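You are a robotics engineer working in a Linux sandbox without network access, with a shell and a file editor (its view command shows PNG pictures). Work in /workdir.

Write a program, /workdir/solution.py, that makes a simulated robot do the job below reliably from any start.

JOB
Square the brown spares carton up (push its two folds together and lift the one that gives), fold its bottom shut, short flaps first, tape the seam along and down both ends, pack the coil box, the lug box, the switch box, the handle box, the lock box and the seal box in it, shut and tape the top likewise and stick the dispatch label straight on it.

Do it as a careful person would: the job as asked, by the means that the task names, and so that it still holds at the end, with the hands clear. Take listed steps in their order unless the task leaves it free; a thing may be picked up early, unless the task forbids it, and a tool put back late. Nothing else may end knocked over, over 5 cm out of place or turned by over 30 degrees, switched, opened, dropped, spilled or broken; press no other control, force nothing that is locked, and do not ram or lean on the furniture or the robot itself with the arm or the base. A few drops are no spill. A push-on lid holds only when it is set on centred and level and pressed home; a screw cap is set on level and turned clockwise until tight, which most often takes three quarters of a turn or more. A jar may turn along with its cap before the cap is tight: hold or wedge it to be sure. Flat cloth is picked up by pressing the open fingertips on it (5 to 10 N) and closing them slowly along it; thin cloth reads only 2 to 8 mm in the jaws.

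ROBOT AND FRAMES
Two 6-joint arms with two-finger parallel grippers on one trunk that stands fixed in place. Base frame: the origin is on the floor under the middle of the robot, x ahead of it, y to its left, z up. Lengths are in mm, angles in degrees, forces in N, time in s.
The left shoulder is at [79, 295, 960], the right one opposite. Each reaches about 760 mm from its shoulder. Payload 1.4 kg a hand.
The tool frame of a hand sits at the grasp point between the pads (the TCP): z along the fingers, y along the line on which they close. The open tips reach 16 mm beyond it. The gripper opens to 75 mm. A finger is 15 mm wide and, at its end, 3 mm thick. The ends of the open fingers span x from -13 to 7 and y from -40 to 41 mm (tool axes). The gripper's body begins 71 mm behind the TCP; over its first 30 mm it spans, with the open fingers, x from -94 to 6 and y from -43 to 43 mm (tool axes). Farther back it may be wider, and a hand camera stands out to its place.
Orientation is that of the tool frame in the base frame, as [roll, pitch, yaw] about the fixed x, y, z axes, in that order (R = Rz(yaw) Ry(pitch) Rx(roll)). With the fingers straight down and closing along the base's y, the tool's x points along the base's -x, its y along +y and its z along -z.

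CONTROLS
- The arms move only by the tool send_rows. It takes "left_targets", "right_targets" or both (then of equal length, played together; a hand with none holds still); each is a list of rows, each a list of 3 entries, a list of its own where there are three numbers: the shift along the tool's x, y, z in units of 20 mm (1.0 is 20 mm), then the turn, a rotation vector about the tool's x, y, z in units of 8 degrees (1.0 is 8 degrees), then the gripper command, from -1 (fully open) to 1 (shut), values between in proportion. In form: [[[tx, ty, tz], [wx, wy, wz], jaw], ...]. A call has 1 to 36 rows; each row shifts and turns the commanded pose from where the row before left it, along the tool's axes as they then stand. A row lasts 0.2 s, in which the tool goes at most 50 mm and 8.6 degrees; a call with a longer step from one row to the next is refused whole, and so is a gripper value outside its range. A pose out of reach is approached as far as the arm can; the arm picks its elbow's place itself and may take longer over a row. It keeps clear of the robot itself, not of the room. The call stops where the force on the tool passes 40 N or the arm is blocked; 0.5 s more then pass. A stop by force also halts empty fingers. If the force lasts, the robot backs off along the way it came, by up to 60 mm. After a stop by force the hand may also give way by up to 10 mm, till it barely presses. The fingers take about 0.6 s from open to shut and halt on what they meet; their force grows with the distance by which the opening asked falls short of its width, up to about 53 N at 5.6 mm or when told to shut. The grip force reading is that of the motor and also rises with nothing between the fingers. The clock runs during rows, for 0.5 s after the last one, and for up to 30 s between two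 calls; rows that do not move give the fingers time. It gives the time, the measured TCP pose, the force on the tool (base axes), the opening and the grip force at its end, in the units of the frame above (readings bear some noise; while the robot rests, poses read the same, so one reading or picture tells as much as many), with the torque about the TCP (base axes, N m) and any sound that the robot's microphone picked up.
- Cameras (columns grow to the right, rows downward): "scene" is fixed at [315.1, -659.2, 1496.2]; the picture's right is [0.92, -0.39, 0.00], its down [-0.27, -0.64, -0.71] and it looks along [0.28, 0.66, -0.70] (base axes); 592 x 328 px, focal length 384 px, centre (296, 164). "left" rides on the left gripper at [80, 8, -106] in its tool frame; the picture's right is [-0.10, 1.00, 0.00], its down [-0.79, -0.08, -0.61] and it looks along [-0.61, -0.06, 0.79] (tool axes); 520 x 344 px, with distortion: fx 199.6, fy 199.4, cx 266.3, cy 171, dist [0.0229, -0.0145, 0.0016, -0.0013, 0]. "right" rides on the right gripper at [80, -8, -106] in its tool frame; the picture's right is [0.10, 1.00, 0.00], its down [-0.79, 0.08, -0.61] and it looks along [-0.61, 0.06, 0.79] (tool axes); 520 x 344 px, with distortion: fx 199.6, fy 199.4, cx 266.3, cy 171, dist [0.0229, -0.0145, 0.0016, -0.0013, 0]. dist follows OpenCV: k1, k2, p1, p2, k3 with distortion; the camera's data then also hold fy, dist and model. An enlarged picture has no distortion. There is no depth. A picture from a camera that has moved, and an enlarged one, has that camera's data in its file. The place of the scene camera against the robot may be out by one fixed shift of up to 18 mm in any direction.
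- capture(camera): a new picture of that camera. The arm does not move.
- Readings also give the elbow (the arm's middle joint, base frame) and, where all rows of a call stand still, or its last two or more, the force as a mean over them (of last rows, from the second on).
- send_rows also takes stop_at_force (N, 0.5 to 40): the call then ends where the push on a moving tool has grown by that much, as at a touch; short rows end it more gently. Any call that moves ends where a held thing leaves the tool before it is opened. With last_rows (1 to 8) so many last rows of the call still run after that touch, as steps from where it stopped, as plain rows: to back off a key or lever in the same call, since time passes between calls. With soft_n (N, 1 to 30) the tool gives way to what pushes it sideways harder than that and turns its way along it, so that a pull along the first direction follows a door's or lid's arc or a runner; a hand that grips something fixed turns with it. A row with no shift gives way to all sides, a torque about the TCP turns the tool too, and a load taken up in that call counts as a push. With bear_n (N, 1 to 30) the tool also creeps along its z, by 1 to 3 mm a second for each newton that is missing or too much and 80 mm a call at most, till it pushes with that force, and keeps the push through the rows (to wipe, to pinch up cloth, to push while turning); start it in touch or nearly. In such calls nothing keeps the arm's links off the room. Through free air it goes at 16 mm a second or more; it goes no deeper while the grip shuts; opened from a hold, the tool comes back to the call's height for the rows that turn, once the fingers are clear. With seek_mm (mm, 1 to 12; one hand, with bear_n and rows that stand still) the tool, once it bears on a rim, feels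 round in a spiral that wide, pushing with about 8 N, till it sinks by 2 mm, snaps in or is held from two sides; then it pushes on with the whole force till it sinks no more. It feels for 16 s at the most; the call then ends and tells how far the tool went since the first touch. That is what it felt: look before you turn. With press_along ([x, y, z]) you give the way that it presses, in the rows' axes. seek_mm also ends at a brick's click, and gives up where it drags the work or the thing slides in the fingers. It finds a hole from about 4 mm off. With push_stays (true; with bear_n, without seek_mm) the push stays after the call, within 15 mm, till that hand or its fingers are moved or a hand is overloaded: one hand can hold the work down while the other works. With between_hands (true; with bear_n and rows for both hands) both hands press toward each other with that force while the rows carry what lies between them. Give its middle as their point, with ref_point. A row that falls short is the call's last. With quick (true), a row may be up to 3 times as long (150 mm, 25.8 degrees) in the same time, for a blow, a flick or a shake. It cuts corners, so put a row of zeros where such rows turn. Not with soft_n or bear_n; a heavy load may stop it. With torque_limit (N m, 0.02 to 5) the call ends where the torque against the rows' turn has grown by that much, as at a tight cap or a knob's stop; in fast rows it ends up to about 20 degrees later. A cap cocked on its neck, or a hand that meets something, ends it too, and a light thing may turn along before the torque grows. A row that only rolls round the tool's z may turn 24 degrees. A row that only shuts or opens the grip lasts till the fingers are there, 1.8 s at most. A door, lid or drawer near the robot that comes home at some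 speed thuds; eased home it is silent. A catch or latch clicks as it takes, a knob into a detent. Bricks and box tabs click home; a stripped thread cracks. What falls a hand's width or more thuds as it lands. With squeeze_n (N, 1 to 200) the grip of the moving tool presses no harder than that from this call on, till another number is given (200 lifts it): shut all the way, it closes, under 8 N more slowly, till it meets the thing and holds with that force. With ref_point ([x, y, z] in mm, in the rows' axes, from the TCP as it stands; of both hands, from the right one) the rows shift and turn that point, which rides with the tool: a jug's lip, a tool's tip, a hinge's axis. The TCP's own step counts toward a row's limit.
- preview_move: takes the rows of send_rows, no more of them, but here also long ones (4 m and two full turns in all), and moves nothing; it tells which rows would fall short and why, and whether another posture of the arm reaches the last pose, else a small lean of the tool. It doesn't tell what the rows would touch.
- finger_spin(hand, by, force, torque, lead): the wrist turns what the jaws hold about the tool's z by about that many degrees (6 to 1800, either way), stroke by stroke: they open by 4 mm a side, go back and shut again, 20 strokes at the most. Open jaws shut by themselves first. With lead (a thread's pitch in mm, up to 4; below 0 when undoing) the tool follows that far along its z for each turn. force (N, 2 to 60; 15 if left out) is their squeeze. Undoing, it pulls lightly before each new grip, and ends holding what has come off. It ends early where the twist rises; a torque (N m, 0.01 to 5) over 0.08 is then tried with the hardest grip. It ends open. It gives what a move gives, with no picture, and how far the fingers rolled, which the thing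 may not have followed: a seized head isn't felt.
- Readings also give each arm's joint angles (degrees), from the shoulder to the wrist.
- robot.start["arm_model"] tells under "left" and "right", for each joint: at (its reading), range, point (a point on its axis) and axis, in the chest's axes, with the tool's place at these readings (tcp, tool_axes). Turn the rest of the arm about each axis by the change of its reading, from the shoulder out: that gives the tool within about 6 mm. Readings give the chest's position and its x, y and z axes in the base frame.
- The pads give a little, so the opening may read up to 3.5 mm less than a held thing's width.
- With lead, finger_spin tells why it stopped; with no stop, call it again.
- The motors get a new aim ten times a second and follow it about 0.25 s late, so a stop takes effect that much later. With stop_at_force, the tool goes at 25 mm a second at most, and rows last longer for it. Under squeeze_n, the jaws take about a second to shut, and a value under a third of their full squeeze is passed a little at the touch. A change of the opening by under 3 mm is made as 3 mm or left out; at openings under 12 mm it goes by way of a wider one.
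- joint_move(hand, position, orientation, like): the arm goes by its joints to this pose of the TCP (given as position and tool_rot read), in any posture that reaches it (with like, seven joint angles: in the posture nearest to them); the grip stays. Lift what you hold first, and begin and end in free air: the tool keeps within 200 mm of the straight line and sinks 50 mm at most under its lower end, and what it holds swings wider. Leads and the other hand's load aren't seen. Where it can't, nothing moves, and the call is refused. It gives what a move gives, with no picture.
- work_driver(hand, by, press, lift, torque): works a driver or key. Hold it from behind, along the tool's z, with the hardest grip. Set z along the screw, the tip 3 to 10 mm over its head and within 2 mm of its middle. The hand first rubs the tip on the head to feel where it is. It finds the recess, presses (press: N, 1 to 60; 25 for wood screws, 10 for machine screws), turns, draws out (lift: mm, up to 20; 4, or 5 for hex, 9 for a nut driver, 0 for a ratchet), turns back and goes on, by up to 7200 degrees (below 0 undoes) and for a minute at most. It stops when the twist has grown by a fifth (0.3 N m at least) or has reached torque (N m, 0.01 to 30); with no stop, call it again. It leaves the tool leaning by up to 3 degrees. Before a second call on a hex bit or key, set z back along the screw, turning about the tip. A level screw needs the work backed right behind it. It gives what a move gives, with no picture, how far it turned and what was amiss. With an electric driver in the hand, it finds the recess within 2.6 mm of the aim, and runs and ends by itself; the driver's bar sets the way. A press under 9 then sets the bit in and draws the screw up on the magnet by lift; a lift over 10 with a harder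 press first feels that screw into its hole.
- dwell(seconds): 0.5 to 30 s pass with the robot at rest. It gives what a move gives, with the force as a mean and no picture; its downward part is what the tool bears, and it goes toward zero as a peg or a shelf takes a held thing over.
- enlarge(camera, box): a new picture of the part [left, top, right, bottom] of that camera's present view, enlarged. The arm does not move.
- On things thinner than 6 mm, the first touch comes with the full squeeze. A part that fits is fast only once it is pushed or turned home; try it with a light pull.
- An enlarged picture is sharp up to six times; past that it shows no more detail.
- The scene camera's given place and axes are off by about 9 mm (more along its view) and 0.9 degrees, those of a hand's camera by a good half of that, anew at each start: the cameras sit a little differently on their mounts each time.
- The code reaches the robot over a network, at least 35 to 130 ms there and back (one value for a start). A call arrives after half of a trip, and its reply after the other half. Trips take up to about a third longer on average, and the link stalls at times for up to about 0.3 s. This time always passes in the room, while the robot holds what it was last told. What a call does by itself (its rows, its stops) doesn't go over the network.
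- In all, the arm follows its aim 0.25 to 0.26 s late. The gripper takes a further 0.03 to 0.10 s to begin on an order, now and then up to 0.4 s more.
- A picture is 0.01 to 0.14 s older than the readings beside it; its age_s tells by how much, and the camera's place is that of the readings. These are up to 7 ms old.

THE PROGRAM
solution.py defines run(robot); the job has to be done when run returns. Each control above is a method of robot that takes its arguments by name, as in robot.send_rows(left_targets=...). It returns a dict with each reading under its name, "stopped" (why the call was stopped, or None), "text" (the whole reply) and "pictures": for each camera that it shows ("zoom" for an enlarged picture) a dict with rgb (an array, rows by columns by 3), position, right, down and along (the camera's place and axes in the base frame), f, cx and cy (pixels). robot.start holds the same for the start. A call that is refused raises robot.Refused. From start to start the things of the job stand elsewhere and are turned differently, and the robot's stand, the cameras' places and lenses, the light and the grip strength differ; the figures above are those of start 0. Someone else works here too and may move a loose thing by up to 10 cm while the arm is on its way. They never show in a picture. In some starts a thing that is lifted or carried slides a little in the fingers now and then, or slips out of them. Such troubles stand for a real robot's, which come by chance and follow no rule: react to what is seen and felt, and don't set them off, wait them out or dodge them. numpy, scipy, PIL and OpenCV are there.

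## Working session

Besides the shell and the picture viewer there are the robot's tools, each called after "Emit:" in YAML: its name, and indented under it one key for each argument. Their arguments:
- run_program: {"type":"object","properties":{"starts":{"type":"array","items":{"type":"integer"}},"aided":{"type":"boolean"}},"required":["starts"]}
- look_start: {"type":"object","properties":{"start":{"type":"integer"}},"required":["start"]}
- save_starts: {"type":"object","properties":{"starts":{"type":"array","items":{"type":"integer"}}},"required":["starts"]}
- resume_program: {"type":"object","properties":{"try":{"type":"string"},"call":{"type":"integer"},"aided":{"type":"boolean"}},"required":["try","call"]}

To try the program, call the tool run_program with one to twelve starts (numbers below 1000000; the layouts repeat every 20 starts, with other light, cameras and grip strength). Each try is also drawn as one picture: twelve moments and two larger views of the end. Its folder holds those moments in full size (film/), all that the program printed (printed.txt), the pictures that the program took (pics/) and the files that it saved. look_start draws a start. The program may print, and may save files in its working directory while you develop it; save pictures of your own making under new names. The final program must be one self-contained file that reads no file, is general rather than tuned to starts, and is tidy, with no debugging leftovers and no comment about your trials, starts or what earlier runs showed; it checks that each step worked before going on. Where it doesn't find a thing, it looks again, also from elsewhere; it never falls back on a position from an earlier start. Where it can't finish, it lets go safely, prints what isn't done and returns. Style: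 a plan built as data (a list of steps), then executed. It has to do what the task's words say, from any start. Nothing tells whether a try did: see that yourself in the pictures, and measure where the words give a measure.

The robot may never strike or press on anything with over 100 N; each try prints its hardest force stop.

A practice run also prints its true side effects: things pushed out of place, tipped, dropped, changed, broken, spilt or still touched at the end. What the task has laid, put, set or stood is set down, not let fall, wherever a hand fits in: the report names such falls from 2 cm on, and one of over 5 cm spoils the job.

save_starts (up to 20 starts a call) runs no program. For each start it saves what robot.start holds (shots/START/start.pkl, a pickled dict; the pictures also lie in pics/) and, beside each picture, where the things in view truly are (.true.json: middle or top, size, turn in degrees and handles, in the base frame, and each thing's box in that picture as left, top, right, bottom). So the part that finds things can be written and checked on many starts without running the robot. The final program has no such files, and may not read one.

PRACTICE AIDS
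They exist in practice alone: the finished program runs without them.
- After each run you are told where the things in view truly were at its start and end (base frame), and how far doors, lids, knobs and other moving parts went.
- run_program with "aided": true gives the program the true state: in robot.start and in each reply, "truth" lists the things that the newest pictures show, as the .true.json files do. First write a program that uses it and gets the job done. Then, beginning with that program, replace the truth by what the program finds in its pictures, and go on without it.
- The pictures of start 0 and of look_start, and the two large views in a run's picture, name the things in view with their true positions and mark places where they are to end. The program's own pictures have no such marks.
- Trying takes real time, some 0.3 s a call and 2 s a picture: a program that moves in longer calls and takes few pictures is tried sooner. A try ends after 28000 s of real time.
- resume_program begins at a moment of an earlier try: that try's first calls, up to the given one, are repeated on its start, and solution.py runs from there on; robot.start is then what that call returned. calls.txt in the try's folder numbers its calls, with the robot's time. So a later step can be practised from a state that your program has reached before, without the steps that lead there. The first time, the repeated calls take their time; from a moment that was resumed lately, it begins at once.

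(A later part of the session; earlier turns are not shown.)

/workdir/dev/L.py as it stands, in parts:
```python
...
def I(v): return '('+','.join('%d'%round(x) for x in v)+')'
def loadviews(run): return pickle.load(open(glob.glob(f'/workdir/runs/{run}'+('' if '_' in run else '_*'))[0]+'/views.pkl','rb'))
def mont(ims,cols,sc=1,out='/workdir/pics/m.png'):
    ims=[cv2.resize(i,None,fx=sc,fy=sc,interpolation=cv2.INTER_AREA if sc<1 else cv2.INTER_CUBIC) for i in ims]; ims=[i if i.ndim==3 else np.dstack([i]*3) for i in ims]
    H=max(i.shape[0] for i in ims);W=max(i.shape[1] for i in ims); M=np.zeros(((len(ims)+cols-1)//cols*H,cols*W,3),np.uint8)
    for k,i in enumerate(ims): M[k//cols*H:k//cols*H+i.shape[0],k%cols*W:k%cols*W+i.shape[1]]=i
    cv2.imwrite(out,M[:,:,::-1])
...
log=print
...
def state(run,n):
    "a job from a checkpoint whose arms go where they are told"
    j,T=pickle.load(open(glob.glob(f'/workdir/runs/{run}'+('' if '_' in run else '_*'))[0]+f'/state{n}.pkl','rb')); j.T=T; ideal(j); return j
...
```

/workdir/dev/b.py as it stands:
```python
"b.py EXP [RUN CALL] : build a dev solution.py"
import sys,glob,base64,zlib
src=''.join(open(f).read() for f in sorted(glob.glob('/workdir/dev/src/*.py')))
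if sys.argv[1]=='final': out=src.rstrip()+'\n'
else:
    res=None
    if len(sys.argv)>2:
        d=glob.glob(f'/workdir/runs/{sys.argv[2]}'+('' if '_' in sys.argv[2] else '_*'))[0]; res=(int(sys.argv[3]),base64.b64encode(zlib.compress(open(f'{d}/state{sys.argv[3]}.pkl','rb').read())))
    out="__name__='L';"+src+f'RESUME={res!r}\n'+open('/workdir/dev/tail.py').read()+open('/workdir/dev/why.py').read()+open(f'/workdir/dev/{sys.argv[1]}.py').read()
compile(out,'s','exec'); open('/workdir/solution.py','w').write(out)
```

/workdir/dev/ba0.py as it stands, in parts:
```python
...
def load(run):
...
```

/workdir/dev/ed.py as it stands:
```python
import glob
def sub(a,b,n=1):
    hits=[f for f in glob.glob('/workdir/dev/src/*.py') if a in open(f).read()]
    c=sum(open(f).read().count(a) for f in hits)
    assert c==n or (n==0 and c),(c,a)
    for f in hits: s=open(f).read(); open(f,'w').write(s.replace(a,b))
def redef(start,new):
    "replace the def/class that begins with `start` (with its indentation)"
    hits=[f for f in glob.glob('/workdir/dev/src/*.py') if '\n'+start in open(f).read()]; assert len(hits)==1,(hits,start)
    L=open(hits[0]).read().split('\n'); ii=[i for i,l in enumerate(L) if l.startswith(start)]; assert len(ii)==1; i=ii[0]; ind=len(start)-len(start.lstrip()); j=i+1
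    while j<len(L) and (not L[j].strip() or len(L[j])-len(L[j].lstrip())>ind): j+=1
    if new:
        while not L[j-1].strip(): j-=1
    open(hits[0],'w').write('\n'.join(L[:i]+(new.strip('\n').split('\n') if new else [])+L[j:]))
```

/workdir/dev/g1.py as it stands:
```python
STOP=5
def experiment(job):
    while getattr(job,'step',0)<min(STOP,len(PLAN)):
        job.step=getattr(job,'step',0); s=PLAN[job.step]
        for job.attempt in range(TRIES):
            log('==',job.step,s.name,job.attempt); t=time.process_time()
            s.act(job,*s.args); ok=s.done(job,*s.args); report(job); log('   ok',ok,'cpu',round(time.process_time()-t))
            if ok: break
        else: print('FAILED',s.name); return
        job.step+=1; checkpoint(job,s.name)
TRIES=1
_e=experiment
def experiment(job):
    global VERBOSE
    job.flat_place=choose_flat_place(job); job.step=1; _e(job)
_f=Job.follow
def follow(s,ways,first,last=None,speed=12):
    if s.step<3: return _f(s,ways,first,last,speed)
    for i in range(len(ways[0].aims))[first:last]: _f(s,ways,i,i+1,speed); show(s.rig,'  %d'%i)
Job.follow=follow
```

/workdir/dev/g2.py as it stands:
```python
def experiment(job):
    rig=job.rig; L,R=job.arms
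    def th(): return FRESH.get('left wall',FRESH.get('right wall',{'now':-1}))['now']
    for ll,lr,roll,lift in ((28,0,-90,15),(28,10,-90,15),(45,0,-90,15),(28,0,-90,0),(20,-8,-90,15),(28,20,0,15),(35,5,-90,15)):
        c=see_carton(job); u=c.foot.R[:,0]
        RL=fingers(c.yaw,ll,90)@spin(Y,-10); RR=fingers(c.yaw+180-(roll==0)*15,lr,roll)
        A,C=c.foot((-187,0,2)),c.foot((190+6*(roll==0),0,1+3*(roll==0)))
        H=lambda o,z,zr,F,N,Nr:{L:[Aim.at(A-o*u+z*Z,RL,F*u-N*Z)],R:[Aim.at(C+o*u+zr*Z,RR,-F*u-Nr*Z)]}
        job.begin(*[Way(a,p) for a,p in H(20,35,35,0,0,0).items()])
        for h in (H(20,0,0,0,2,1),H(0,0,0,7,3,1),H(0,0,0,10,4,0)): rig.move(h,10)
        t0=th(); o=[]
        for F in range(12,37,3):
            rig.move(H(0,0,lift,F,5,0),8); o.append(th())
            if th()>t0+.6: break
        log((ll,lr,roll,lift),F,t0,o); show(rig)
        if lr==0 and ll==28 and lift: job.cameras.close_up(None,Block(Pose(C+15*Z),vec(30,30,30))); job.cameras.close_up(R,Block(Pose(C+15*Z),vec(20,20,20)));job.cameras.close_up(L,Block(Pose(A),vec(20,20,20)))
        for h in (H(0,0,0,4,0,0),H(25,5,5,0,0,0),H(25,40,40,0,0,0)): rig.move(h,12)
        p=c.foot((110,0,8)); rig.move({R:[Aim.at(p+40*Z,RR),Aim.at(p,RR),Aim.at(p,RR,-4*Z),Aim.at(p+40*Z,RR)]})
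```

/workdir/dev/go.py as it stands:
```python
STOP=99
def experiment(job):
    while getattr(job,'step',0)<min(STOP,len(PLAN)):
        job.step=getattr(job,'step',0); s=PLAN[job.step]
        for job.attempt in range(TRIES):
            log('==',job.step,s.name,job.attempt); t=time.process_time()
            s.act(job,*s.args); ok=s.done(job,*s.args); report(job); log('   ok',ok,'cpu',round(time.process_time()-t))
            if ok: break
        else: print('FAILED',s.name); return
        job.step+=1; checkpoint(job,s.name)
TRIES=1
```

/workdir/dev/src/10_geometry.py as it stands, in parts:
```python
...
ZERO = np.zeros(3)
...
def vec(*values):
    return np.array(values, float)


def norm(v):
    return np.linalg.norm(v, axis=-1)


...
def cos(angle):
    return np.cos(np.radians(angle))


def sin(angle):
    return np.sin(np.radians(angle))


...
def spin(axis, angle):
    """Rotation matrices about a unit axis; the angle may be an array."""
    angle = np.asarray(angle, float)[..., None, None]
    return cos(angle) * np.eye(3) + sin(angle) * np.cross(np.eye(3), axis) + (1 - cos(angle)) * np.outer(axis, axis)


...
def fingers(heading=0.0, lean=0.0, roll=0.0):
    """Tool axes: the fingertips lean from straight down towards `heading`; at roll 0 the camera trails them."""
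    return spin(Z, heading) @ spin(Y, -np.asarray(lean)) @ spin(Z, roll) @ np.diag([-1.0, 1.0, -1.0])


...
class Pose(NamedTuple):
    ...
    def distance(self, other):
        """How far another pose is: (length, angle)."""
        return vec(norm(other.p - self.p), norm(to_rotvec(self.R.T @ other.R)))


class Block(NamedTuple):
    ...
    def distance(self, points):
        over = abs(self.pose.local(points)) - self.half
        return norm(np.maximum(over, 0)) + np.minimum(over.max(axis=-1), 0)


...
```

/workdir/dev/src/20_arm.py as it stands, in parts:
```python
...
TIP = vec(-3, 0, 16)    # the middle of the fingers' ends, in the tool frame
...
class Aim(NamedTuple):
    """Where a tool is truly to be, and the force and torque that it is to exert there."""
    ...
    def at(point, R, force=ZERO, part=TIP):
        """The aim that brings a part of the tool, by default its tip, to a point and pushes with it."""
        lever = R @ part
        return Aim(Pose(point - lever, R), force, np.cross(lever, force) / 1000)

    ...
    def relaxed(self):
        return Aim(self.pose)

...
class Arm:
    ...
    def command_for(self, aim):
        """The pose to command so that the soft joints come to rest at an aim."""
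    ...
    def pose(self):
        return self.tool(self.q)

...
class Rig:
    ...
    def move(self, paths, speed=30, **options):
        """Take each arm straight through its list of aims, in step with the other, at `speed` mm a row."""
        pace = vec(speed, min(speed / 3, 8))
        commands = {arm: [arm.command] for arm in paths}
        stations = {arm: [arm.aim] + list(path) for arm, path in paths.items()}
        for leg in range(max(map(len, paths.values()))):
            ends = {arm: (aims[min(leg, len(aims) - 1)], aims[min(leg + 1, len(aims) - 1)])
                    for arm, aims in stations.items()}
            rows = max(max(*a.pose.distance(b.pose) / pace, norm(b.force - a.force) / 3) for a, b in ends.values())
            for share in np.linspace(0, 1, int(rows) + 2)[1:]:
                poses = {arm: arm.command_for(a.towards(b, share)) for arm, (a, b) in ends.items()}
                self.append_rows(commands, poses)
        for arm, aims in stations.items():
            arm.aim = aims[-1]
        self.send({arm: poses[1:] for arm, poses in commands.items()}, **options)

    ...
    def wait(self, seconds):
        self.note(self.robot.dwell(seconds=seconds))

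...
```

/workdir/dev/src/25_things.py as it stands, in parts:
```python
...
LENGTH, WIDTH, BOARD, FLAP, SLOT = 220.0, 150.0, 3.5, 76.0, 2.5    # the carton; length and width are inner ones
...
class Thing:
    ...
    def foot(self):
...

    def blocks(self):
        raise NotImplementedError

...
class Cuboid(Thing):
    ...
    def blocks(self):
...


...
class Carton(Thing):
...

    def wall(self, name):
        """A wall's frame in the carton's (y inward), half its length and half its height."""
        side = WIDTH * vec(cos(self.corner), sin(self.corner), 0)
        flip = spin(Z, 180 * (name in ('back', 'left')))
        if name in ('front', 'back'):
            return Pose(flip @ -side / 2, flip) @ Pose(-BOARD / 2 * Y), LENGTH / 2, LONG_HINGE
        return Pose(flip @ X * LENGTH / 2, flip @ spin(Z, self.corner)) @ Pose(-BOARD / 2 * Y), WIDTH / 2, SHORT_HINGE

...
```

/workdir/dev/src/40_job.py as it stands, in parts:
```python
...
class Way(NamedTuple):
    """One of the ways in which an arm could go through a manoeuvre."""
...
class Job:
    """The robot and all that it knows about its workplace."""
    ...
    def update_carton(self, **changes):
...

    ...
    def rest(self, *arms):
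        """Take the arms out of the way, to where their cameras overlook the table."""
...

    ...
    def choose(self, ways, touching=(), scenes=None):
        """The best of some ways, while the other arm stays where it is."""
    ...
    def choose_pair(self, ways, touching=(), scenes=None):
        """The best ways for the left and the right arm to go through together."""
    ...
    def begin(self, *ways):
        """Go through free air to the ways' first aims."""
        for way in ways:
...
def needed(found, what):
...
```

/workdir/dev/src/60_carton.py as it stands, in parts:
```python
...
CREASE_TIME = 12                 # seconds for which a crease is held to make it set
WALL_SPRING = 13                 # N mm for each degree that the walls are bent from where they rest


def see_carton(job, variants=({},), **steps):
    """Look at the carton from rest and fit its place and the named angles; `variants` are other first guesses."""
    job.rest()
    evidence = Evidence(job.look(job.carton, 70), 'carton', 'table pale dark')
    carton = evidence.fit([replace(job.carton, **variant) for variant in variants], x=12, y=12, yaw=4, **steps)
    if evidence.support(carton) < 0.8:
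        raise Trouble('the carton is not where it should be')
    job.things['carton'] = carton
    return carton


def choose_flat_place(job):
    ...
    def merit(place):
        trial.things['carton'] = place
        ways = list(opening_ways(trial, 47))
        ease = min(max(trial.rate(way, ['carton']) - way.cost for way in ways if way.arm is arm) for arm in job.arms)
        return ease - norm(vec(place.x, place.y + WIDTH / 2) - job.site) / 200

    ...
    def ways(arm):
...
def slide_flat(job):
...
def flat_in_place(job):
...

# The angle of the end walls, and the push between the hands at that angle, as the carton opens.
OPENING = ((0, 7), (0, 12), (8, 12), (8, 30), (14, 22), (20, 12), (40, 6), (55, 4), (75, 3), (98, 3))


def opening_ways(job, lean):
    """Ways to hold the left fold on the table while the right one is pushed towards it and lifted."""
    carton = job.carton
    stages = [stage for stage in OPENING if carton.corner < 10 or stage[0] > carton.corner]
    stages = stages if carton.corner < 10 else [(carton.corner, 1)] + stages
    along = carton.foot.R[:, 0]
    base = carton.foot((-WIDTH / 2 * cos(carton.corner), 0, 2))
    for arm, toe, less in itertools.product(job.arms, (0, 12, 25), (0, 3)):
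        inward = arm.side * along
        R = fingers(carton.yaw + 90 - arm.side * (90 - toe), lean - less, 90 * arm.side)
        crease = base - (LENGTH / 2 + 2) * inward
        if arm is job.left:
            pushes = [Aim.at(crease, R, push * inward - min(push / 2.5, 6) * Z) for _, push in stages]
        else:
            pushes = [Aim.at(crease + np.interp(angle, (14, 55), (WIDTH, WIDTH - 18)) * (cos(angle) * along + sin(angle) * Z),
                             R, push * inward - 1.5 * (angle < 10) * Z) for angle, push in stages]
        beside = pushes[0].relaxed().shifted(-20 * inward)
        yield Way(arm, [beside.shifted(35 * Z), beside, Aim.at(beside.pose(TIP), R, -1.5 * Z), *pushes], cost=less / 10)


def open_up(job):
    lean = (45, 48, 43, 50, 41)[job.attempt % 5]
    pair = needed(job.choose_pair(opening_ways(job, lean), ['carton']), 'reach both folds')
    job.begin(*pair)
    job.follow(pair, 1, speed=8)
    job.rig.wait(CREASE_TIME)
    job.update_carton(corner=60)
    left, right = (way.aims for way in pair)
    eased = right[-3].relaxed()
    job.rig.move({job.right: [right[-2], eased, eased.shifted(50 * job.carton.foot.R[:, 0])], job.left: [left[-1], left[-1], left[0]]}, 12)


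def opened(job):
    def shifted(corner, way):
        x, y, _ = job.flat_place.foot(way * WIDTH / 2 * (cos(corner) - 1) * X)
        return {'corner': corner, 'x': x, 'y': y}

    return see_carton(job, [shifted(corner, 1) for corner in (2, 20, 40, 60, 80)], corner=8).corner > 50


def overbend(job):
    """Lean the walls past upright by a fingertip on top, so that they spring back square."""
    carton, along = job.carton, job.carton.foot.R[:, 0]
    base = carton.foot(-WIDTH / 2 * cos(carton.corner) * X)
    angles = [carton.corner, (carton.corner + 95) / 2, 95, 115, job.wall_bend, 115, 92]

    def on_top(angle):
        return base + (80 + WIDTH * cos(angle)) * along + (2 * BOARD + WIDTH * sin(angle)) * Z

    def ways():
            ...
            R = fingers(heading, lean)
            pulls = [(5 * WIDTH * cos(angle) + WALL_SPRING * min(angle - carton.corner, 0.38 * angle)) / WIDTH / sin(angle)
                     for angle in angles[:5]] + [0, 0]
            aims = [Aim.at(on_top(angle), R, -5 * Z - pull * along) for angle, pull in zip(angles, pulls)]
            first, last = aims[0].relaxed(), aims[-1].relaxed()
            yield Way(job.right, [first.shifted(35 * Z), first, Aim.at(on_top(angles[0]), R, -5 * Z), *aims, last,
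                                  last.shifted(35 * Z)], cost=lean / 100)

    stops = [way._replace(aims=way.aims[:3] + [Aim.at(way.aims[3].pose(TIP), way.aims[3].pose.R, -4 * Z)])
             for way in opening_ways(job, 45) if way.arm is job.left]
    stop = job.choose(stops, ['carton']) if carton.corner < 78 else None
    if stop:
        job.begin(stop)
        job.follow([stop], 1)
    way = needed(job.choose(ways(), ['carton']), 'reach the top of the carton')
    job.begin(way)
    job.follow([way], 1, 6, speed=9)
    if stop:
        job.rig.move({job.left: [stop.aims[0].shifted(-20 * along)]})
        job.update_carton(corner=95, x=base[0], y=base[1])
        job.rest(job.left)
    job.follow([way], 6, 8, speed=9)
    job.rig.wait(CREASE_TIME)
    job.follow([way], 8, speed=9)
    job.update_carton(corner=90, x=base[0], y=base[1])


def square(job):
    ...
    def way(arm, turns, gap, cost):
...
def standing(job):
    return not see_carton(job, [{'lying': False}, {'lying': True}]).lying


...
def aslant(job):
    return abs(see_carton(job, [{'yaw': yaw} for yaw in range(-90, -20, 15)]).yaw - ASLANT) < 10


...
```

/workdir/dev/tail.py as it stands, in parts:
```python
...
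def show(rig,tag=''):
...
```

Emit:
resume_program:
  try: "032_start0"
  call: 100
  aided: true

```text
start 0: the program ran to its end; ended at 178 s after 29 calls; force stops 1, the hardest at 40 N; side effects: spares is still touched; picture: runs/033_start0/film.png
truly, at the start (base frame, mm): brown spares carton middle [493.0, -65.0, 742.0], turned -75.0 degrees; coil box middle [620.0, 199.0, 759.0], turned -93.0 degrees; brown spares carton inside top [450.0, -76.0, 818.0], turned -75.0 degrees; lug box middle [615.0, 103.0, 757.0], turned 108.0 degrees; switch box middle [524.0, 132.0, 755.0], turned -177.0 degrees; handle box middle [436.0, 208.0, 754.0], turned -80.0 degrees; lock box middle [573.0, 320.0, 753.0], turned -13.0 degrees; seal box middle [492.0, 302.0, 752.0], turned -3.0 degrees; dispatch label middle [725.0, 154.0, 815.0], turned -79.0 degrees; brown spares carton front bottom flap middle [407.0, -88.0, 742.0], turned to 0.0 degrees (shut 90.0, open 0.0); brown spares carton left bottom flap middle [402.0, -53.0, 748.0], turned to 0.0 degrees (shut 90.0, open 0.0); brown spares carton back bottom flap middle [445.0, -233.0, 751.0], turned to 0.0 degrees (shut 90.0, open 0.0); brown spares carton left wall middle [484.0, -31.0, 748.0], turned to 2.0 degrees (shut 90.0, open 0.0); brown spares carton back wall middle [531.0, -210.0, 751.0], turned to 178.0 degrees (shut 90.0, open 0.0); brown spares carton left top flap middle [567.0, -10.0, 748.0], turned to 0.0 degrees (shut 90.0, open 0.0); brown spares carton front top flap middle [579.0, -43.0, 742.0], turned to 0.0 degrees (shut 90.0, open 0.0)
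truly, at the end (base frame, mm): brown spares carton middle [439.0, -144.0, 742.0], turned -89.0 degrees; coil box middle [620.0, 199.0, 759.0], turned -93.0 degrees; brown spares carton inside top [395.0, -145.0, 818.0], turned -89.0 degrees; lug box middle [615.0, 103.0, 757.0], turned 108.0 degrees; switch box middle [400.0, 278.0, 755.0], turned 73.0 degrees; handle box middle [436.0, 208.0, 754.0], turned -80.0 degrees; lock box middle [573.0, 320.0, 753.0], turned -13.0 degrees; seal box middle [492.0, 302.0, 752.0], turned -3.0 degrees; dispatch label middle [725.0, 154.0, 815.0], turned -79.0 degrees; brown spares carton right wall middle [443.0, -330.0, 744.0], turned to 2.0 degrees (shut 90.0, open 0.0); brown spares carton left wall middle [439.0, -109.0, 748.0], turned to 2.0 degrees (shut 90.0, open 0.0); brown spares carton left bottom flap middle [354.0, -111.0, 748.0], turned to 0.3 degrees (shut 90.0, open 0.0); brown spares carton right bottom flap middle [358.0, -331.0, 744.0], turned to 0.0 degrees (shut 90.0, open 0.0); brown spares carton back wall middle [442.0, -294.0, 751.0], turned to 178.0 degrees (shut 90.0, open 0.0); brown spares carton left top flap middle [524.0, -108.0, 748.0], turned to 0.0 degrees (shut 90.0, open 0.0); brown spares carton front bottom flap middle [351.0, -146.0, 742.0], turned to 0.1 degrees (shut 90.0, open 0.0)
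truly, parts that move: brown spares carton front bottom flap turns from 90 (shut) to 0 (open) degrees: 0 at the start, 0 to 0.1 on the way, 0.1 at the end; brown spares carton left bottom flap turns from 90 (shut) to 0 (open) degrees: 0 at the start, 0 to 0.4 on the way, 0.3 at the end; brown spares carton back bottom flap turns from 90 (shut) to 0 (open) degrees: 0 at the start, 0 to 0 on the way, -0 at the end; brown spares carton left wall turns from 90 (shut) to 0 (open) degrees: 2 at the start, 2 to 7.7 on the way, 2 at the end; brown spares carton back wall turns from 90 (shut) to 0 (open) degrees: 178 at the start, 172.2 to 178 on the way, 178 at the end; brown spares carton left top flap turns from 90 (shut) to 0 (open) degrees: 0 at the start, 0 to 0 on the way, 0 at the end; brown spares carton front top flap turns from 90 (shut) to 0 (open) degrees: 0 at the start, 0 to 0 on the way, 0 at the end; brown spares carton back top flap turns from 90 (shut) to 0 (open) degrees: 0 at the start, 0 to 0 on the way, -0 at the end
EXC Trouble('stopped in row 3 (left hand): the force on the tool passed its limit at 40 N (the readings are from after the stop); the commanded pose is now the measured one')
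```

```bash
cd /workdir; dev/lg; cd dev; python3 -c "
from L import *
V=loadviews('033')[0]; mont([v.rgb for v in V[3:6]],3,.8)"
```

```text
# /workdir/runs/033_start0
(28, 0, -90, 15) 21 2.0 [2.0, 2.0, 2.0, 7.7]
 #113 l(418,-36,758) e(-3,-5,3) F(-2,22,5) g0 r(434,-410,769) e(0,5,-3) F(1,-21,1) g0 lw=7 c(439,-151,742) -89 0
  !! 129 177.9 {'stopped': 'stopped in row 3 (left hand): the force on the tool passed its limit at 40 N (the readings are from after the stop); the commanded pose is now the measured one'}
Traceback (most recent call last):
  File "solution.py", line 1657, in run
    try: experiment(job)
         ~~~~~~~~~~^^^^^
  File "solution.py", line 1708, in experiment
    for h in (H(20,0,0,0,2,1),H(0,0,0,7,3,1),H(0,0,0,10,4,0)): rig.move(h,10)
                                                               ~~~~~~~~^^^^^^
  File "solution.py", line 1670, in g
    try: return f(s,*a,**k)
                ~^^^^^^^^^^
  File "solution.py", line 371, in move
    self.send({arm: poses[1:] for arm, poses in commands.items()}, **options)
    ~~~~~~~~~^^^^^^^^^^^^^^^^^^^^^^^^^^^^^^^^^^^^^^^^^^^^^^^^^^^^^^^^^^^^^^^^
  File "solution.py", line 355, in send
    raise Trouble(fault)
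L.Trouble: stopped in row 3 (left hand): the force on the tool passed its limit at 40 N (the readings are from after the stop); the commanded pose is now the measured one
```

View /workdir/pics/m.png

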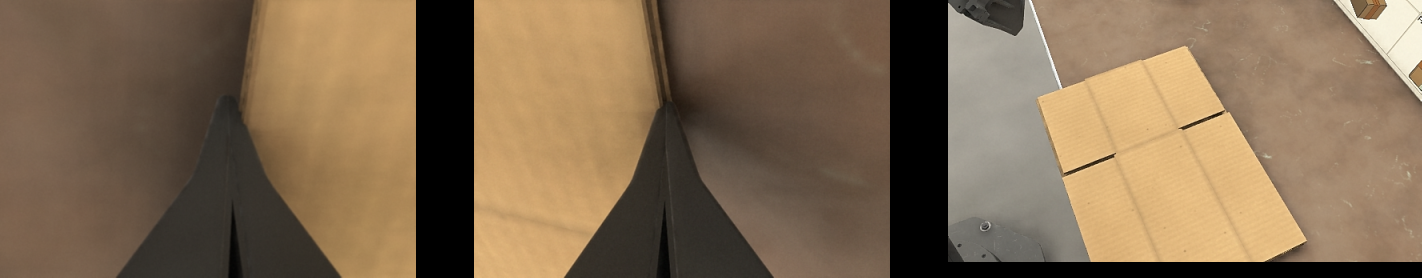

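```bash
cd /workdir/dev; cat >> L.py <<'E'
def calls(run,a,b):
    for n,k,r,T in pickle.load(open(glob.glob(f'/workdir/runs/{run}'+('' if '_' in run else '_*'))[0]+'/log.pkl','rb')):
        if a<=n<=b and k in('send_rows','dwell'): print(n,r['t'],*[h[0]+I(r[h+'_position'])+I(r[h+'_ft_force']) for h in('left','right')],T.get('carton',{}).get('centre'),r.get('heard',''))
E
python3 -c "
from L import *
calls('033',105,130)"; sed -n 127,130p ../runs/033_start0/calls.txt | cut -c1-900
```

```text
105 147.2 l(429,-13,791)(0,0,-1) r(443,-440,798)(0,0,-1) [440.0, -151.0, 742.0] 
106 147.9 l(429,-13,791)(0,0,0) r(444,-441,795)(-2,1,0) [440.0, -151.0, 742.0] 
107 149.3 l(425,-11,758)(-2,2,5) r(446,-442,759)(-1,0,0) [440.0, -151.0, 742.0] 
108 150.5 l(427,-39,761)(0,8,4) r(444,-418,757)(1,-7,2) [440.0, -151.0, 742.0] 
109 151.6 l(426,-39,761)(0,9,5) r(444,-416,757)(2,-10,-1) [440.0, -151.0, 742.0] 
110 152.6 l(426,-40,761)(-1,13,8) r(443,-415,768)(1,-12,-1) [439.0, -151.0, 745.0] 
111 153.5 l(426,-41,761)(-1,13,3) r(443,-413,770)(0,-14,0) [440.0, -151.0, 746.0] 
112 154.5 l(427,-42,762)(-2,19,4) r(443,-412,771)(2,-18,0) [439.0, -151.0, 746.0] 
113 155.4 l(426,-43,762)(-2,22,5) r(443,-411,771)(1,-21,1) [439.0, -151.0, 742.0] 
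116 157.4 l(428,-38,761)(-1,5,2) r(443,-419,757)(-1,-3,0) [439.0, -151.0, 742.0] 
117 158.6 l(427,-9,758)(0,1,-1) r(446,-449,764)(2,0,-1) [439.0, -151.0, 742.0] 
118 159.7 l(426,-8,791)(0,1,-1) r(444,-447,794)(1,0,-1) [439.0, -151.0, 742.0] 
119 162.3 l(426,-8,791)(0,0,0) r(443,-337,800)(1,-1,0) [440.0, -151.0, 742.0] 
120 165.3 l(291,210,1078)(0,0,0) r(442,-337,800)(0,0,0) [440.0, -151.0, 742.0] 
121 168.1 l(291,210,1078)(0,0,0) r(306,-208,1087)(0,0,2) [440.0, -151.0, 742.0] 
125 171.4 l(428,-12,793)(-2,1,0) r(306,-209,1087)(0,0,1) [440.0, -151.0, 742.0] 
126 174.6 l(428,-12,793)(-1,0,1) r(442,-443,796)(0,1,1) [440.0, -151.0, 742.0] 
127 175.4 l(429,-14,791)(-1,1,0) r(444,-446,794)(1,0,0) [440.0, -151.0, 742.0] 
128 176.8 l(426,-11,757)(0,1,5) r(446,-449,758)(0,1,1) [440.0, -151.0, 742.0] 
129 177.9 l(430,-27,759)(1,-1,0) r(441,-423,756)(-1,1,0) [439.0, -144.0, 742.0] 
127 175.4 s send_rows
128 176.8 s send_rows
129 177.9 s send_rows
```

```bash
cd /workdir/dev; python3 - <<'E'
from ed import *
sub("""            rows = max(max(*a.pose.distance(b.pose) / pace, norm(b.force - a.force) / 3) for a, b in ends.values())
""","""            rows = max(max(arm.command_for(a).distance(arm.command_for(b)) / pace) for arm, (a, b) in ends.items())
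""")
E
sed -i 's/((28,0,-90,15),(28,10/((28,10/; s/H(0,0,0,7,3,1),/H(0,0,0,0,2,1),H(0,0,0,7,3,1),/; s/(28,20,0,15),/(28,20,-90,15),(15,0,-90,15),/' g2.py; python3 b.py g2 032 100
```

```text
(no output)
```

Emit:
resume_program:
  try: "032_start0"
  call: 100
  aided: true

```text
start 0: the program ran to its end; ended at 299 s after 110 calls; force stops 0; side effects: spares is still touched; spares left is still touched; picture: runs/034_start0/film.png
truly, at the start (base frame, mm): brown spares carton middle [493.0, -65.0, 742.0], turned -75.0 degrees; coil box middle [620.0, 199.0, 759.0], turned -93.0 degrees; brown spares carton inside top [450.0, -76.0, 818.0], turned -75.0 degrees; lug box middle [615.0, 103.0, 757.0], turned 108.0 degrees; switch box middle [524.0, 132.0, 755.0], turned -177.0 degrees; handle box middle [436.0, 208.0, 754.0], turned -80.0 degrees; lock box middle [573.0, 320.0, 753.0], turned -13.0 degrees; seal box middle [492.0, 302.0, 752.0], turned -3.0 degrees; dispatch label middle [725.0, 154.0, 815.0], turned -79.0 degrees; brown spares carton front bottom flap middle [407.0, -88.0, 742.0], turned to 0.0 degrees (shut 90.0, open 0.0); brown spares carton left bottom flap middle [402.0, -53.0, 748.0], turned to 0.0 degrees (shut 90.0, open 0.0); brown spares carton back bottom flap middle [445.0, -233.0, 751.0], turned to 0.0 degrees (shut 90.0, open 0.0); brown spares carton left wall middle [484.0, -31.0, 748.0], turned to 2.0 degrees (shut 90.0, open 0.0); brown spares carton back wall middle [531.0, -210.0, 751.0], turned to 178.0 degrees (shut 90.0, open 0.0); brown spares carton left top flap middle [567.0, -10.0, 748.0], turned to 0.0 degrees (shut 90.0, open 0.0); brown spares carton front top flap middle [579.0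, -43.0, 742.0], turned to 0.0 degrees (shut 90.0, open 0.0)
truly, at the end (base frame, mm): brown spares carton middle [439.0, -87.0, 742.0], turned -92.0 degrees; coil box middle [620.0, 199.0, 759.0], turned -93.0 degrees; brown spares carton inside top [395.0, -85.0, 819.0], turned -92.0 degrees; lug box middle [615.0, 103.0, 757.0], turned 108.0 degrees; switch box middle [400.0, 278.0, 755.0], turned 73.0 degrees; handle box middle [436.0, 208.0, 754.0], turned -80.0 degrees; lock box middle [573.0, 320.0, 753.0], turned -13.0 degrees; seal box middle [492.0, 302.0, 752.0], turned -3.0 degrees; dispatch label middle [725.0, 154.0, 815.0], turned -79.0 degrees; brown spares carton right wall middle [431.0, -272.0, 744.0], turned to 2.0 degrees (shut 90.0, open 0.0); brown spares carton left wall middle [441.0, -52.0, 748.0], turned to 2.0 degrees (shut 90.0, open 0.0); brown spares carton back wall middle [433.0, -236.0, 751.0], turned to 178.0 degrees (shut 90.0, open 0.0); brown spares carton right bottom flap middle [346.0, -268.0, 744.0], turned to -0.1 degrees (shut 90.0, open 0.0); brown spares carton left bottom flap middle [356.0, -48.0, 748.0], turned to 0.2 degrees (shut 90.0, open 0.0); brown spares carton left top flap middle [526.0, -55.0, 748.0], turned to 0.0 degrees (shut 90.0, open 0.0); brown spares carton back bottom flap middle [344.0, -233.0, 751.0], turned to 0.1 degrees (shut 90.0, open 0.0)
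truly, parts that move: brown spares carton front bottom flap turns from 90 (shut) to 0 (open) degrees: 0 at the start, 0 to 0.1 on the way, 0.1 at the end; brown spares carton left bottom flap turns from 90 (shut) to 0 (open) degrees: 0 at the start, 0 to 0.4 on the way, 0.2 at the end; brown spares carton back bottom flap turns from 90 (shut) to 0 (open) degrees: 0 at the start, 0 to 0.1 on the way, 0.1 at the end; brown spares carton left wall turns from 90 (shut) to 0 (open) degrees: 2 at the start, 2 to 8.1 on the way, 2 at the end; brown spares carton back wall turns from 90 (shut) to 0 (open) degrees: 178 at the start, 171.9 to 178 on the way, 178 at the end; brown spares carton left top flap turns from 90 (shut) to 0 (open) degrees: 0 at the start, 0 to 0 on the way, 0 at the end; brown spares carton front top flap turns from 90 (shut) to 0 (open) degrees: 0 at the start, 0 to 0 on the way, 0 at the end; brown spares carton back top flap turns from 90 (shut) to 0 (open) degrees: 0 at the start, 0 to 0.1 on the way, 0.1 at the end
EXC Trouble('stopped in row 3 (right hand): the arm was blocked; the commanded pose is now the measured one')
```

```bash
cd /workdir; dev/lg
```

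```text
# /workdir/runs/034_start0
(28, 10, -90, 15) 36 2.0 [2.0, 2.0, 2.0, 2.0, 2.0, 2.0, 2.0, 2.0, 2.0]
 #119 l(381,-183,873) e(-40,-151,118) F(0,1,0) g0 r(385,-246,823) e(-49,172,52) F(0,0,-1) g0 lw=2 c(441,-91,742) -93 0
(45, 0, -90, 15) 18 2.0 [2.0, 2.1, 8.0]
 #138 l(423,30,755) e(-8,-6,2) F(1,18,6) g0 r(418,-347,770) e(1,3,-2) F(-1,-18,1) g0 lw=8 c(440,-89,742) -92 0
(28, 0, -90, 0) 30 2.0 [2.0, 2.0, 2.0, 2.0, 2.4, 2.6, 2.8]
 #163 l(421,32,757) e(-7,0,1) F(-1,30,6) g0 r(420,-340,760) e(5,12,3) F(2,-28,1) g0 lw=2 c(439,-83,742) -92 0
(20, -8, -90, 15) 30 2.0 [2.0, 2.0, 2.0, 2.0, 2.1, 2.1, 8.1]
 #186 l(426,29,758) e(-5,-4,2) F(1,29,4) g0 r(419,-339,770) e(2,7,-2) F(0,-29,3) g0 lw=8 c(440,-84,742) -92 0
  !! 210 299.2 {'stopped': 'stopped in row 3 (right hand): the arm was blocked; the commanded pose is now the measured one'}
Traceback (most recent call last):
  File "solution.py", line 1657, in run
    try: experiment(job)
         ~~~~~~~~~~^^^^^
  File "solution.py", line 1711, in experiment
    rig.move(H(0,0,lift,F,5,0),8); o.append(th())
    ~~~~~~~~^^^^^^^^^^^^^^^^^^^^^
  File "solution.py", line 1670, in g
    try: return f(s,*a,**k)
                ~^^^^^^^^^^
  File "solution.py", line 371, in move
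    self.send({arm: poses[1:] for arm, poses in commands.items()}, **options)
    ~~~~~~~~~^^^^^^^^^^^^^^^^^^^^^^^^^^^^^^^^^^^^^^^^^^^^^^^^^^^^^^^^^^^^^^^^
  File "solution.py", line 355, in send
    raise Trouble(fault)
L.Trouble: stopped in row 3 (right hand): the arm was blocked; the commanded pose is now the measured one
```

```bash
cd /workdir/dev; python3 - <<'E'
from ed import *
sub("""# The angle of the end walls, and the push between the hands at that angle, as the carton opens.
OPENING = ((0, 7), (0, 12), (8, 12), (8, 30), (14, 22), (20, 12), (40, 6), (55, 4), (75, 3), (98, 3))


""","")
redef("def opening_ways(",'''
def wedge_ways(job, pushes):
    """Ways for the left fingertips to lie on the table against the left fold and meet some pushes there."""
    carton, inward = job.carton, job.carton.foot.R[:, 0]
    crease = carton.foot((-WIDTH / 2 * cos(carton.corner) - LENGTH / 2 - 2, 0, 2))
    for toe in (0, 12, 25):
        R = fingers(carton.yaw + toe, 45, 90)
        aims = [Aim.at(crease - 20 * inward + 35 * Z, R), Aim.at(crease - 20 * inward, R, -2 * Z), Aim.at(crease, R, -2 * Z)]
        yield Way(job.left, aims + [Aim.at(crease, R, push * inward - (3 + push / 4) * Z) for push in pushes], cost=toe / 100)


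def opening_ways(job, force):
    """Ways to hold the left fold while the right one is pushed towards it and lifted.

    The push only opens the carton if it meets the lower layer on the left and the upper one on the right,
    so the right fingers lean back a little.
    """
    carton, along = job.carton, job.carton.foot.R[:, 0]
    stages = [(2, 10), (9, 12), (9, force), (14, 20), (20, 12), (40, 7), (60, 5), (80, 4), (98, 4)]    # angle, push
    if carton.corner > 9:
        stages = [(carton.corner, 1)] + [stage for stage in stages if stage[0] > carton.corner + 5]
    yield from wedge_ways(job, [push for _, push in stages])
    pivot = carton.foot((LENGTH / 2 - WIDTH / 2 * cos(carton.corner)) * X)
    tips = [pivot + (WIDTH * cos(angle) + 5 + 6 * sin(angle)) * along + max(0.85 * WIDTH * sin(angle) - 3, 1) * Z
            for angle, _ in stages]
    for lean in (0, 10, 20):
        R = spin(along, lean) @ fingers(carton.yaw + 180, -4, -90)
        part = TIP + 9 * min(lean, 1) * X
        aims = [Aim.at(tips[0] + shift, R, part=part) for shift in (20 * along + 35 * Z, 20 * along, ZERO)]
        aims += [Aim.at(tip, R, -push * along, part) for tip, (_, push) in zip(tips, stages)]
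        yield Way(job.right, aims, cost=lean / 100)
''')
redef("def open_up(",'''
def open_up(job):
    if job.attempt and job.carton.corner < 9 and not flat_in_place(job):
        slide_flat(job)
        see_carton(job)
    pair = needed(job.choose_pair(opening_ways(job, min(25 + 3 * job.attempt, 32)), ['carton']), 'reach both folds')
    job.begin(*pair)
    job.follow(pair, 1, speed=9)
    job.rig.wait(CREASE_TIME)
    left, right = (way.aims for way in pair)
    aside = right[-3].relaxed().shifted(60 * job.carton.foot.R[:, 0])
    job.rig.move({job.right: [right[-2], right[-3].relaxed(), aside], job.left: [left[2], left[2], left[0]]}, 12)
    job.things['carton'] = job.carton.bent(60)
''')
redef("def opened(",'''
def opened(job):
    return see_carton(job, [job.carton.bent(corner) for corner in (2, 20, 40, 80)], corner=8).corner > 50
''')
sub("def see_carton(job, variants=({},), **steps):","def see_carton(job, guesses=(), **steps):")
sub("; `variants` are other first guesses.",", from the best first guess on.")
sub("[replace(job.carton, **variant) for variant in variants]","[job.carton, *guesses]")
sub("[{'lying': False}, {'lying': True}]","[replace(job.carton, lying=True)]")
sub("[{'yaw': yaw} for yaw","[replace(job.carton, yaw=yaw) for yaw")
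sub("""    def wall(self""","""    def bent(self, corner):
        \"\"\"The lying carton with its walls at another angle and its front wall where it was.\"\"\"
        x, y, _ = self.foot(WIDTH / 2 * (cos(corner) - cos(self.corner)) * X)
        return replace(self, x=x, y=y, corner=corner)

    def wall(self""")
s=open('src/60_carton.py').read(); a=s.index("    stops = [way._re"); b=s.index("    if stop:")
sub(s[a:b],"    stop = job.choose(wedge_ways(job, [1]), ['carton']) if carton.corner < 78 else None\n")
sub("job.update_carton(corner=95, x=base[0], y=base[1])","job.things['carton'] = carton.bent(95)")
sub("job.update_carton(corner=90, x=base[0], y=base[1])","job.things['carton'] = carton.bent(90)")
sub("opening_ways(trial, 47)","opening_ways(trial, 0)")
E
python3 - <<'E'
from L import *
j=state('032',100); open_up(j); j.rest(); overbend(j)
E
cp go.py g1.py; cat >> g1.py <<'E'
_f=Job.follow
def follow(s,ways,first,last=None,speed=12):
    ii=list(range(len(ways[0].aims))[first:last])
    for k in range(0,len(ii),3): _f(s,ways,ii[k],ii[k:k+3][-1]+1,speed); show(s.rig,'  %d'%ii[k:k+3][-1])
Job.follow=follow
E
python3 b.py g1 032 100
```

```text
   way l cost0.00 margin(49,49,49,49,49,49,49,49,49,49,49,49) q5 lug=62 table=23 own(86,61,47,47,47,47,47,47,47,47,47,47) sep=288
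   way r cost0.00 margin(41,47,47,47,45,45,43,41,35,30,26,25) q4 gun=57 table=49 own(72,38,37,37,53,53,64,76,115,143,158,159) sep=387
   way l cost0.00 margin(49,49,49,49) q5 lug=62 table=23 own(76,58,41,41) sep=290
   way r cost0.05 margin(23,30,30,30,27,25,27,32,27,25,25,18) q4 =99 table=153 own(84,49,49,49,66,69,55,16,55,69,69,104) sep=106
```

Emit:
resume_program:
  try: "032_start0"
  call: 100
  aided: true

```text
start 0: the program ran to its end; ended at 230 s after 34 calls; force stops 0; side effects: none; picture: runs/035_start0/film.png
truly, at the start (base frame, mm): brown spares carton middle [493.0, -65.0, 742.0], turned -75.0 degrees; coil box middle [620.0, 199.0, 759.0], turned -93.0 degrees; brown spares carton inside top [450.0, -76.0, 818.0], turned -75.0 degrees; lug box middle [615.0, 103.0, 757.0], turned 108.0 degrees; switch box middle [524.0, 132.0, 755.0], turned -177.0 degrees; handle box middle [436.0, 208.0, 754.0], turned -80.0 degrees; lock box middle [573.0, 320.0, 753.0], turned -13.0 degrees; seal box middle [492.0, 302.0, 752.0], turned -3.0 degrees; dispatch label middle [725.0, 154.0, 815.0], turned -79.0 degrees; brown spares carton front bottom flap middle [407.0, -88.0, 742.0], turned to 0.0 degrees (shut 90.0, open 0.0); brown spares carton left bottom flap middle [402.0, -53.0, 748.0], turned to 0.0 degrees (shut 90.0, open 0.0); brown spares carton back bottom flap middle [445.0, -233.0, 751.0], turned to 0.0 degrees (shut 90.0, open 0.0); brown spares carton left wall middle [484.0, -31.0, 748.0], turned to 2.0 degrees (shut 90.0, open 0.0); brown spares carton back wall middle [531.0, -210.0, 751.0], turned to 178.0 degrees (shut 90.0, open 0.0); brown spares carton left top flap middle [567.0, -10.0, 748.0],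 turned to 0.0 degrees (shut 90.0, open 0.0); brown spares carton front top flap middle [579.0, -43.0, 742.0], turned to 0.0 degrees (shut 90.0, open 0.0)
truly, at the end (base frame, mm): brown spares carton middle [439.0, -148.0, 742.0], turned -88.0 degrees; coil box middle [620.0, 199.0, 759.0], turned -93.0 degrees; brown spares carton inside top [395.0, -149.0, 818.0], turned -88.0 degrees; lug box middle [615.0, 103.0, 757.0], turned 108.0 degrees; switch box middle [400.0, 278.0, 755.0], turned 73.0 degrees; handle box middle [436.0, 208.0, 754.0], turned -80.0 degrees; lock box middle [573.0, 320.0, 753.0], turned -13.0 degrees; seal box middle [492.0, 302.0, 752.0], turned -3.0 degrees; dispatch label middle [725.0, 154.0, 815.0], turned -79.0 degrees; brown spares carton back bottom flap middle [354.0, -258.0, 850.0], turned to 0.0 degrees (shut 90.0, open 0.0); brown spares carton back wall middle [442.0, -256.0, 850.0], turned to 136.0 degrees (shut 90.0, open 0.0); brown spares carton right bottom flap middle [359.0, -316.0, 794.0], turned to -0.0 degrees (shut 90.0, open 0.0); brown spares carton left bottom flap middle [353.0, -93.0, 797.0], turned to 0.4 degrees (shut 90.0, open 0.0); brown spares carton back top flap middle [531.0, -253.0, 850.0], turned to 0.0 degrees (shut 90.0, open 0.0); brown spares carton right wall middle [444.0, -313.0, 795.0], turned to 44.0 degrees (shut 90.0, open 0.0); brown spares carton left wall middle [437.0, -91.0, 797.0], turned to 44.0 degrees (shut 90.0, open 0.0)
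truly, parts that move: brown spares carton front bottom flap turns from 90 (shut) to 0 (open) degrees: 0 at the start, 0 to 0 on the way, 0 at the end; brown spares carton left bottom flap turns from 90 (shut) to 0 (open) degrees: 0 at the start, 0 to 0.4 on the way, 0.4 at the end; brown spares carton back bottom flap turns from 90 (shut) to 0 (open) degrees: 0 at the start, 0 to 0 on the way, 0 at the end; brown spares carton left wall turns from 90 (shut) to 0 (open) degrees: 2 at the start, 2 to 102.5 on the way, 44 at the end; brown spares carton back wall turns from 90 (shut) to 0 (open) degrees: 178 at the start, 77.5 to 178 on the way, 136 at the end; brown spares carton left top flap turns from 90 (shut) to 0 (open) degrees: 0 at the start, 0 to 0 on the way, 0 at the end; brown spares carton front top flap turns from 90 (shut) to 0 (open) degrees: 0 at the start, 0 to 0 on the way, 0 at the end; brown spares carton back top flap turns from 90 (shut) to 0 (open) degrees: 0 at the start, 0 to 0 on the way, 0 at the end
FAILED square the carton up
```

```bash
cd /workdir; dev/lg
```

```text
# /workdir/runs/035_start0
== 3 push the folds together 0
  3 #105 l(420,-33,755) e(-5,-5,2) F(0,8,4) g0 r(435,-414,754) e(0,1,-3) F(1,-10,1) g0 lw=2 c(439,-152,742) -88 0
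  6 #106 l(419,-33,755) e(-6,-6,1) F(-1,19,7) g0 r(434,-409,778) e(-1,2,-6) F(0,-19,3) g0 lw=11 c(439,-152,742) -89 0
  9 #107 l(420,-31,754) e(-4,-4,0) F(0,4,2) g0 r(434,-357,867) e(1,-12,4) F(0,-7,6) g0 lw=51 c(439,-152,742) -89 0
  11 #108 l(421,-31,754) e(-4,-4,0) F(0,3,3) g0 r(431,-240,879) e(0,9,0) F(-1,-1,1) g0 lw=102 c(439,-152,744) -88 1
    wait #109 l(421,-31,754) e(-4,-4,0) F(-1,2,4) g0 r(431,-240,879) e(0,9,0) F(-1,-1,0) g0 lw=102 c(439,-152,744) -88 1
   seen (433,-197,-88) corner 52 lying (0,0,0,0) | true lw=52 c(440,-152,742) -88 0
   boxes off [('lock', '(8,-2,0)')]
   ok True cpu 1
CHECKPOINT 116 push the folds together t 186.6
== 4 square the carton up 0
  3 #120 l(424,-14,754) e(0,14,1) F(-2,7,7) g0 r(300,-216,1078) e(1,0,1) F(0,-1,0) g0 lw=52 c(440,-152,742) -88 0
  3 #123 l(425,-16,754) e(1,12,1) F(-1,6,6) g0 r(432,-309,873) e(0,14,-8) F(0,0,0) g0 lw=47 c(439,-149,742) -88 0
  5 #124 l(425,-17,754) e(1,11,1) F(-1,6,6) g0 r(427,-205,902) e(-2,13,-10) F(-1,-1,0) g0 lw=47 c(439,-149,742) -88 0
  7 #127 l(280,212,1078) e(-1,-4,-2) F(0,0,0) g0 r(424,-112,848) e(-2,4,-12) F(-1,-2,0) g0 lw=44 c(439,-148,742) -88 0
    wait #128 l(280,212,1078) e(-1,-4,-2) F(-1,-1,0) g0 r(424,-112,848) e(-2,4,-11) F(0,0,0) g0 lw=44 c(439,-148,742) -88 0
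  10 #129 l(280,212,1078) e(-1,-4,-2) F(0,0,0) g0 r(430,-223,907) e(1,2,-5) F(-1,0,-1) g0 lw=44 c(439,-148,742) -88 0
  11 #130 l(280,212,1078) e(-1,-4,-2) F(0,1,0) g0 r(431,-224,942) e(2,1,-6) F(-1,0,0) g0 lw=44 c(439,-148,742) -88 0
   seen (432,-202,-88) corner 44 lying (0,0,0,0) | true lw=44 c(439,-148,742) -88 0
   boxes off [('lock', '(8,-2,0)')]
   ok False cpu 1
```

```bash
cd /workdir/dev; python3 - <<'E'
from ed import *
sub("WALL_SPRING = 13                 # N mm for each degree that the walls are bent from where they rest\n","")
sub("Aim.at(crease - 20 * inward, R, -2 * Z), Aim.at(crease, R, -2 * Z)]","Aim.at(crease - 15 * inward, R), Aim.at(crease, R, -1 * Z)]")
sub("corner=8).corner > 50","corner=8).corner > 38")
redef("def overbend(",'''
def bending_ways(job, angles):
    """Ways to lay the side of the right fingers on the raised fold and lead the walls through some angles."""
    carton, along = job.carton, job.carton.foot.R[:, 0]
    pivot = carton.foot((LENGTH / 2 - WIDTH / 2 * cos(carton.corner) + 2, 0, BOARD + 2))
    folds = [pivot + WIDTH * (cos(angle) * along + sin(angle) * Z) for angle in angles]
    pushes = np.interp(angles, (50, 90, 115, 140), (4, 1.5, 0, -1.5))
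    for toe in (0, 15, 30):
        R, side = fingers(carton.yaw + toe, 38, 90), vec(-5, 9, -6)
        aims = [Aim.at(fold, R, -5 * Z - push * along, side) for fold, push in zip(folds, pushes)]
        first, last = aims[0].relaxed(), aims[-1].relaxed()
        yield Way(job.right, [first.shifted(25 * (along + Z)), first, *aims[:-1], last, last.shifted(30 * (along + Z))],
                  cost=toe / 100)


def overbend(job):
    """Lean the walls past upright, so that they spring back square."""
    carton = job.carton
    wedge = job.choose(wedge_ways(job, [2]), ['carton']) if carton.corner < 75 else None
    if wedge:
        job.begin(wedge)
        job.follow([wedge], 1)
    angles = [*np.linspace(carton.corner, 92, 3), 115, job.wall_bend, 115, 90]
    way = needed(job.choose(bending_ways(job, angles), ['carton']), 'reach the top of the carton')
    job.begin(way)
    job.follow([way], 1, 5, speed=9)
    job.things['carton'] = carton.bent(90)
    if wedge:
        job.follow([wedge], 0, 1)
        job.rest(job.left)
    job.follow([way], 5, 7, speed=9)
    job.rig.wait(CREASE_TIME)
    job.follow([way], 7, speed=9)
''')
sub("""    way = needed(job.choose(bending_ways(job, angles), ['carton']),""","""    scenes = [carton.bent(angle).blocks() for angle in angles[:1] * 2 + angles + angles[-1:]]
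    way = needed(job.choose(bending_ways(job, angles), ['carton'], scenes),""")
sub("(along + Z))],\n                  cost=toe / 100)","(along + Z))],\n                  cost=toe / 100)")
E
python3 - <<'E'
from L import *
j=state('035',116); print(fingers(-90,38,90)); overbend(j)
E
python3 b.py g1 035 116
```

```text
[[-1.   0.   0. ]
 [-0.   0.8 -0.6]
 [-0.  -0.6 -0.8]]
   way l cost0.00 margin(49,49,50,50) q5 lug=65 table=23 own(81,56,44,44) sep=289
   way r cost0.30 margin(55,54,54,51,42,35,33,35,43,41) q4 =99 table=118 own(39,14,14,14,14,14,14,14,14,44) sep=33
```

Emit:
resume_program:
  try: "035_start0"
  call: 116
  aided: true

```text
start 0: the program ran to its end; ended at 261 s after 30 calls; force stops 0; side effects: none; picture: runs/036_start0/film.png
truly, at the start (base frame, mm): brown spares carton middle [493.0, -65.0, 742.0], turned -75.0 degrees; coil box middle [620.0, 199.0, 759.0], turned -93.0 degrees; brown spares carton inside top [450.0, -76.0, 818.0], turned -75.0 degrees; lug box middle [615.0, 103.0, 757.0], turned 108.0 degrees; switch box middle [524.0, 132.0, 755.0], turned -177.0 degrees; handle box middle [436.0, 208.0, 754.0], turned -80.0 degrees; lock box middle [573.0, 320.0, 753.0], turned -13.0 degrees; seal box middle [492.0, 302.0, 752.0], turned -3.0 degrees; dispatch label middle [725.0, 154.0, 815.0], turned -79.0 degrees; brown spares carton front bottom flap middle [407.0, -88.0, 742.0], turned to 0.0 degrees (shut 90.0, open 0.0); brown spares carton left bottom flap middle [402.0, -53.0, 748.0], turned to 0.0 degrees (shut 90.0, open 0.0); brown spares carton back bottom flap middle [445.0, -233.0, 751.0], turned to 0.0 degrees (shut 90.0, open 0.0); brown spares carton left wall middle [484.0, -31.0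, 748.0], turned to 2.0 degrees (shut 90.0, open 0.0); brown spares carton back wall middle [531.0, -210.0, 751.0], turned to 178.0 degrees (shut 90.0, open 0.0); brown spares carton left top flap middle [567.0, -10.0, 748.0], turned to 0.0 degrees (shut 90.0, open 0.0); brown spares carton front top flap middle [579.0, -43.0, 742.0], turned to 0.0 degrees (shut 90.0, open 0.0)
truly, at the end (base frame, mm): brown spares carton middle [445.0, -137.0, 742.0], turned -93.0 degrees; coil box middle [620.0, 199.0, 759.0], turned -93.0 degrees; brown spares carton inside top [400.0, -135.0, 818.0], turned -93.0 degrees; lug box middle [615.0, 103.0, 757.0], turned 108.0 degrees; switch box middle [400.0, 278.0, 755.0], turned 73.0 degrees; handle box middle [436.0, 208.0, 754.0], turned -80.0 degrees; lock box middle [573.0, 320.0, 753.0], turned -13.0 degrees; seal box middle [492.0, 302.0, 752.0], turned -3.0 degrees; dispatch label middle [725.0, 154.0, 815.0], turned -79.0 degrees; brown spares carton back bottom flap middle [356.0, -138.0, 895.0], turned to 0.0 degrees (shut 90.0, open 0.0); brown spares carton back wall middle [445.0, -142.0, 895.0], turned to 91.9 degrees (shut 90.0, open 0.0); brown spares carton right bottom flap middle [355.0, -247.0, 818.0], turned to -0.0 degrees (shut 90.0, open 0.0); brown spares carton right wall middle [439.0, -251.0, 819.0], turned to 88.1 degrees (shut 90.0, open 0.0); brown spares carton back top flap middle [533.0, -146.0, 895.0], turned to 0.0 degrees (shut 90.0, open 0.0); brown spares carton left bottom flap middle [365.0, -24.0, 819.0], turned to 0.4 degrees (shut 90.0, open 0.0); brown spares carton right top flap middle [524.0, -255.0, 818.0], turned to -0.0 degrees (shut 90.0, open 0.0)
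truly, parts that move: brown spares carton front bottom flap turns from 90 (shut) to 0 (open) degrees: 0 at the start, 0 to 0 on the way, 0 at the end; brown spares carton left bottom flap turns from 90 (shut) to 0 (open) degrees: 0 at the start, 0 to 0.4 on the way, 0.4 at the end; brown spares carton back bottom flap turns from 90 (shut) to 0 (open) degrees: 0 at the start, 0 to 0 on the way, 0 at the end; brown spares carton left wall turns from 90 (shut) to 0 (open) degrees: 2 at the start, 2 to 135 on the way, 88.1 at the end; brown spares carton back wall turns from 90 (shut) to 0 (open) degrees: 178 at the start, 45 to 178 on the way, 91.9 at the end; brown spares carton left top flap turns from 90 (shut) to 0 (open) degrees: 0 at the start, 0 to 0 on the way, 0 at the end; brown spares carton front top flap turns from 90 (shut) to 0 (open) degrees: 0 at the start, 0 to 0.3 on the way, 0.3 at the end; brown spares carton back top flap turns from 90 (shut) to 0 (open) degrees: 0 at the start, 0 to 0 on the way, 0 at the end
FAILED turn its bottom up
```

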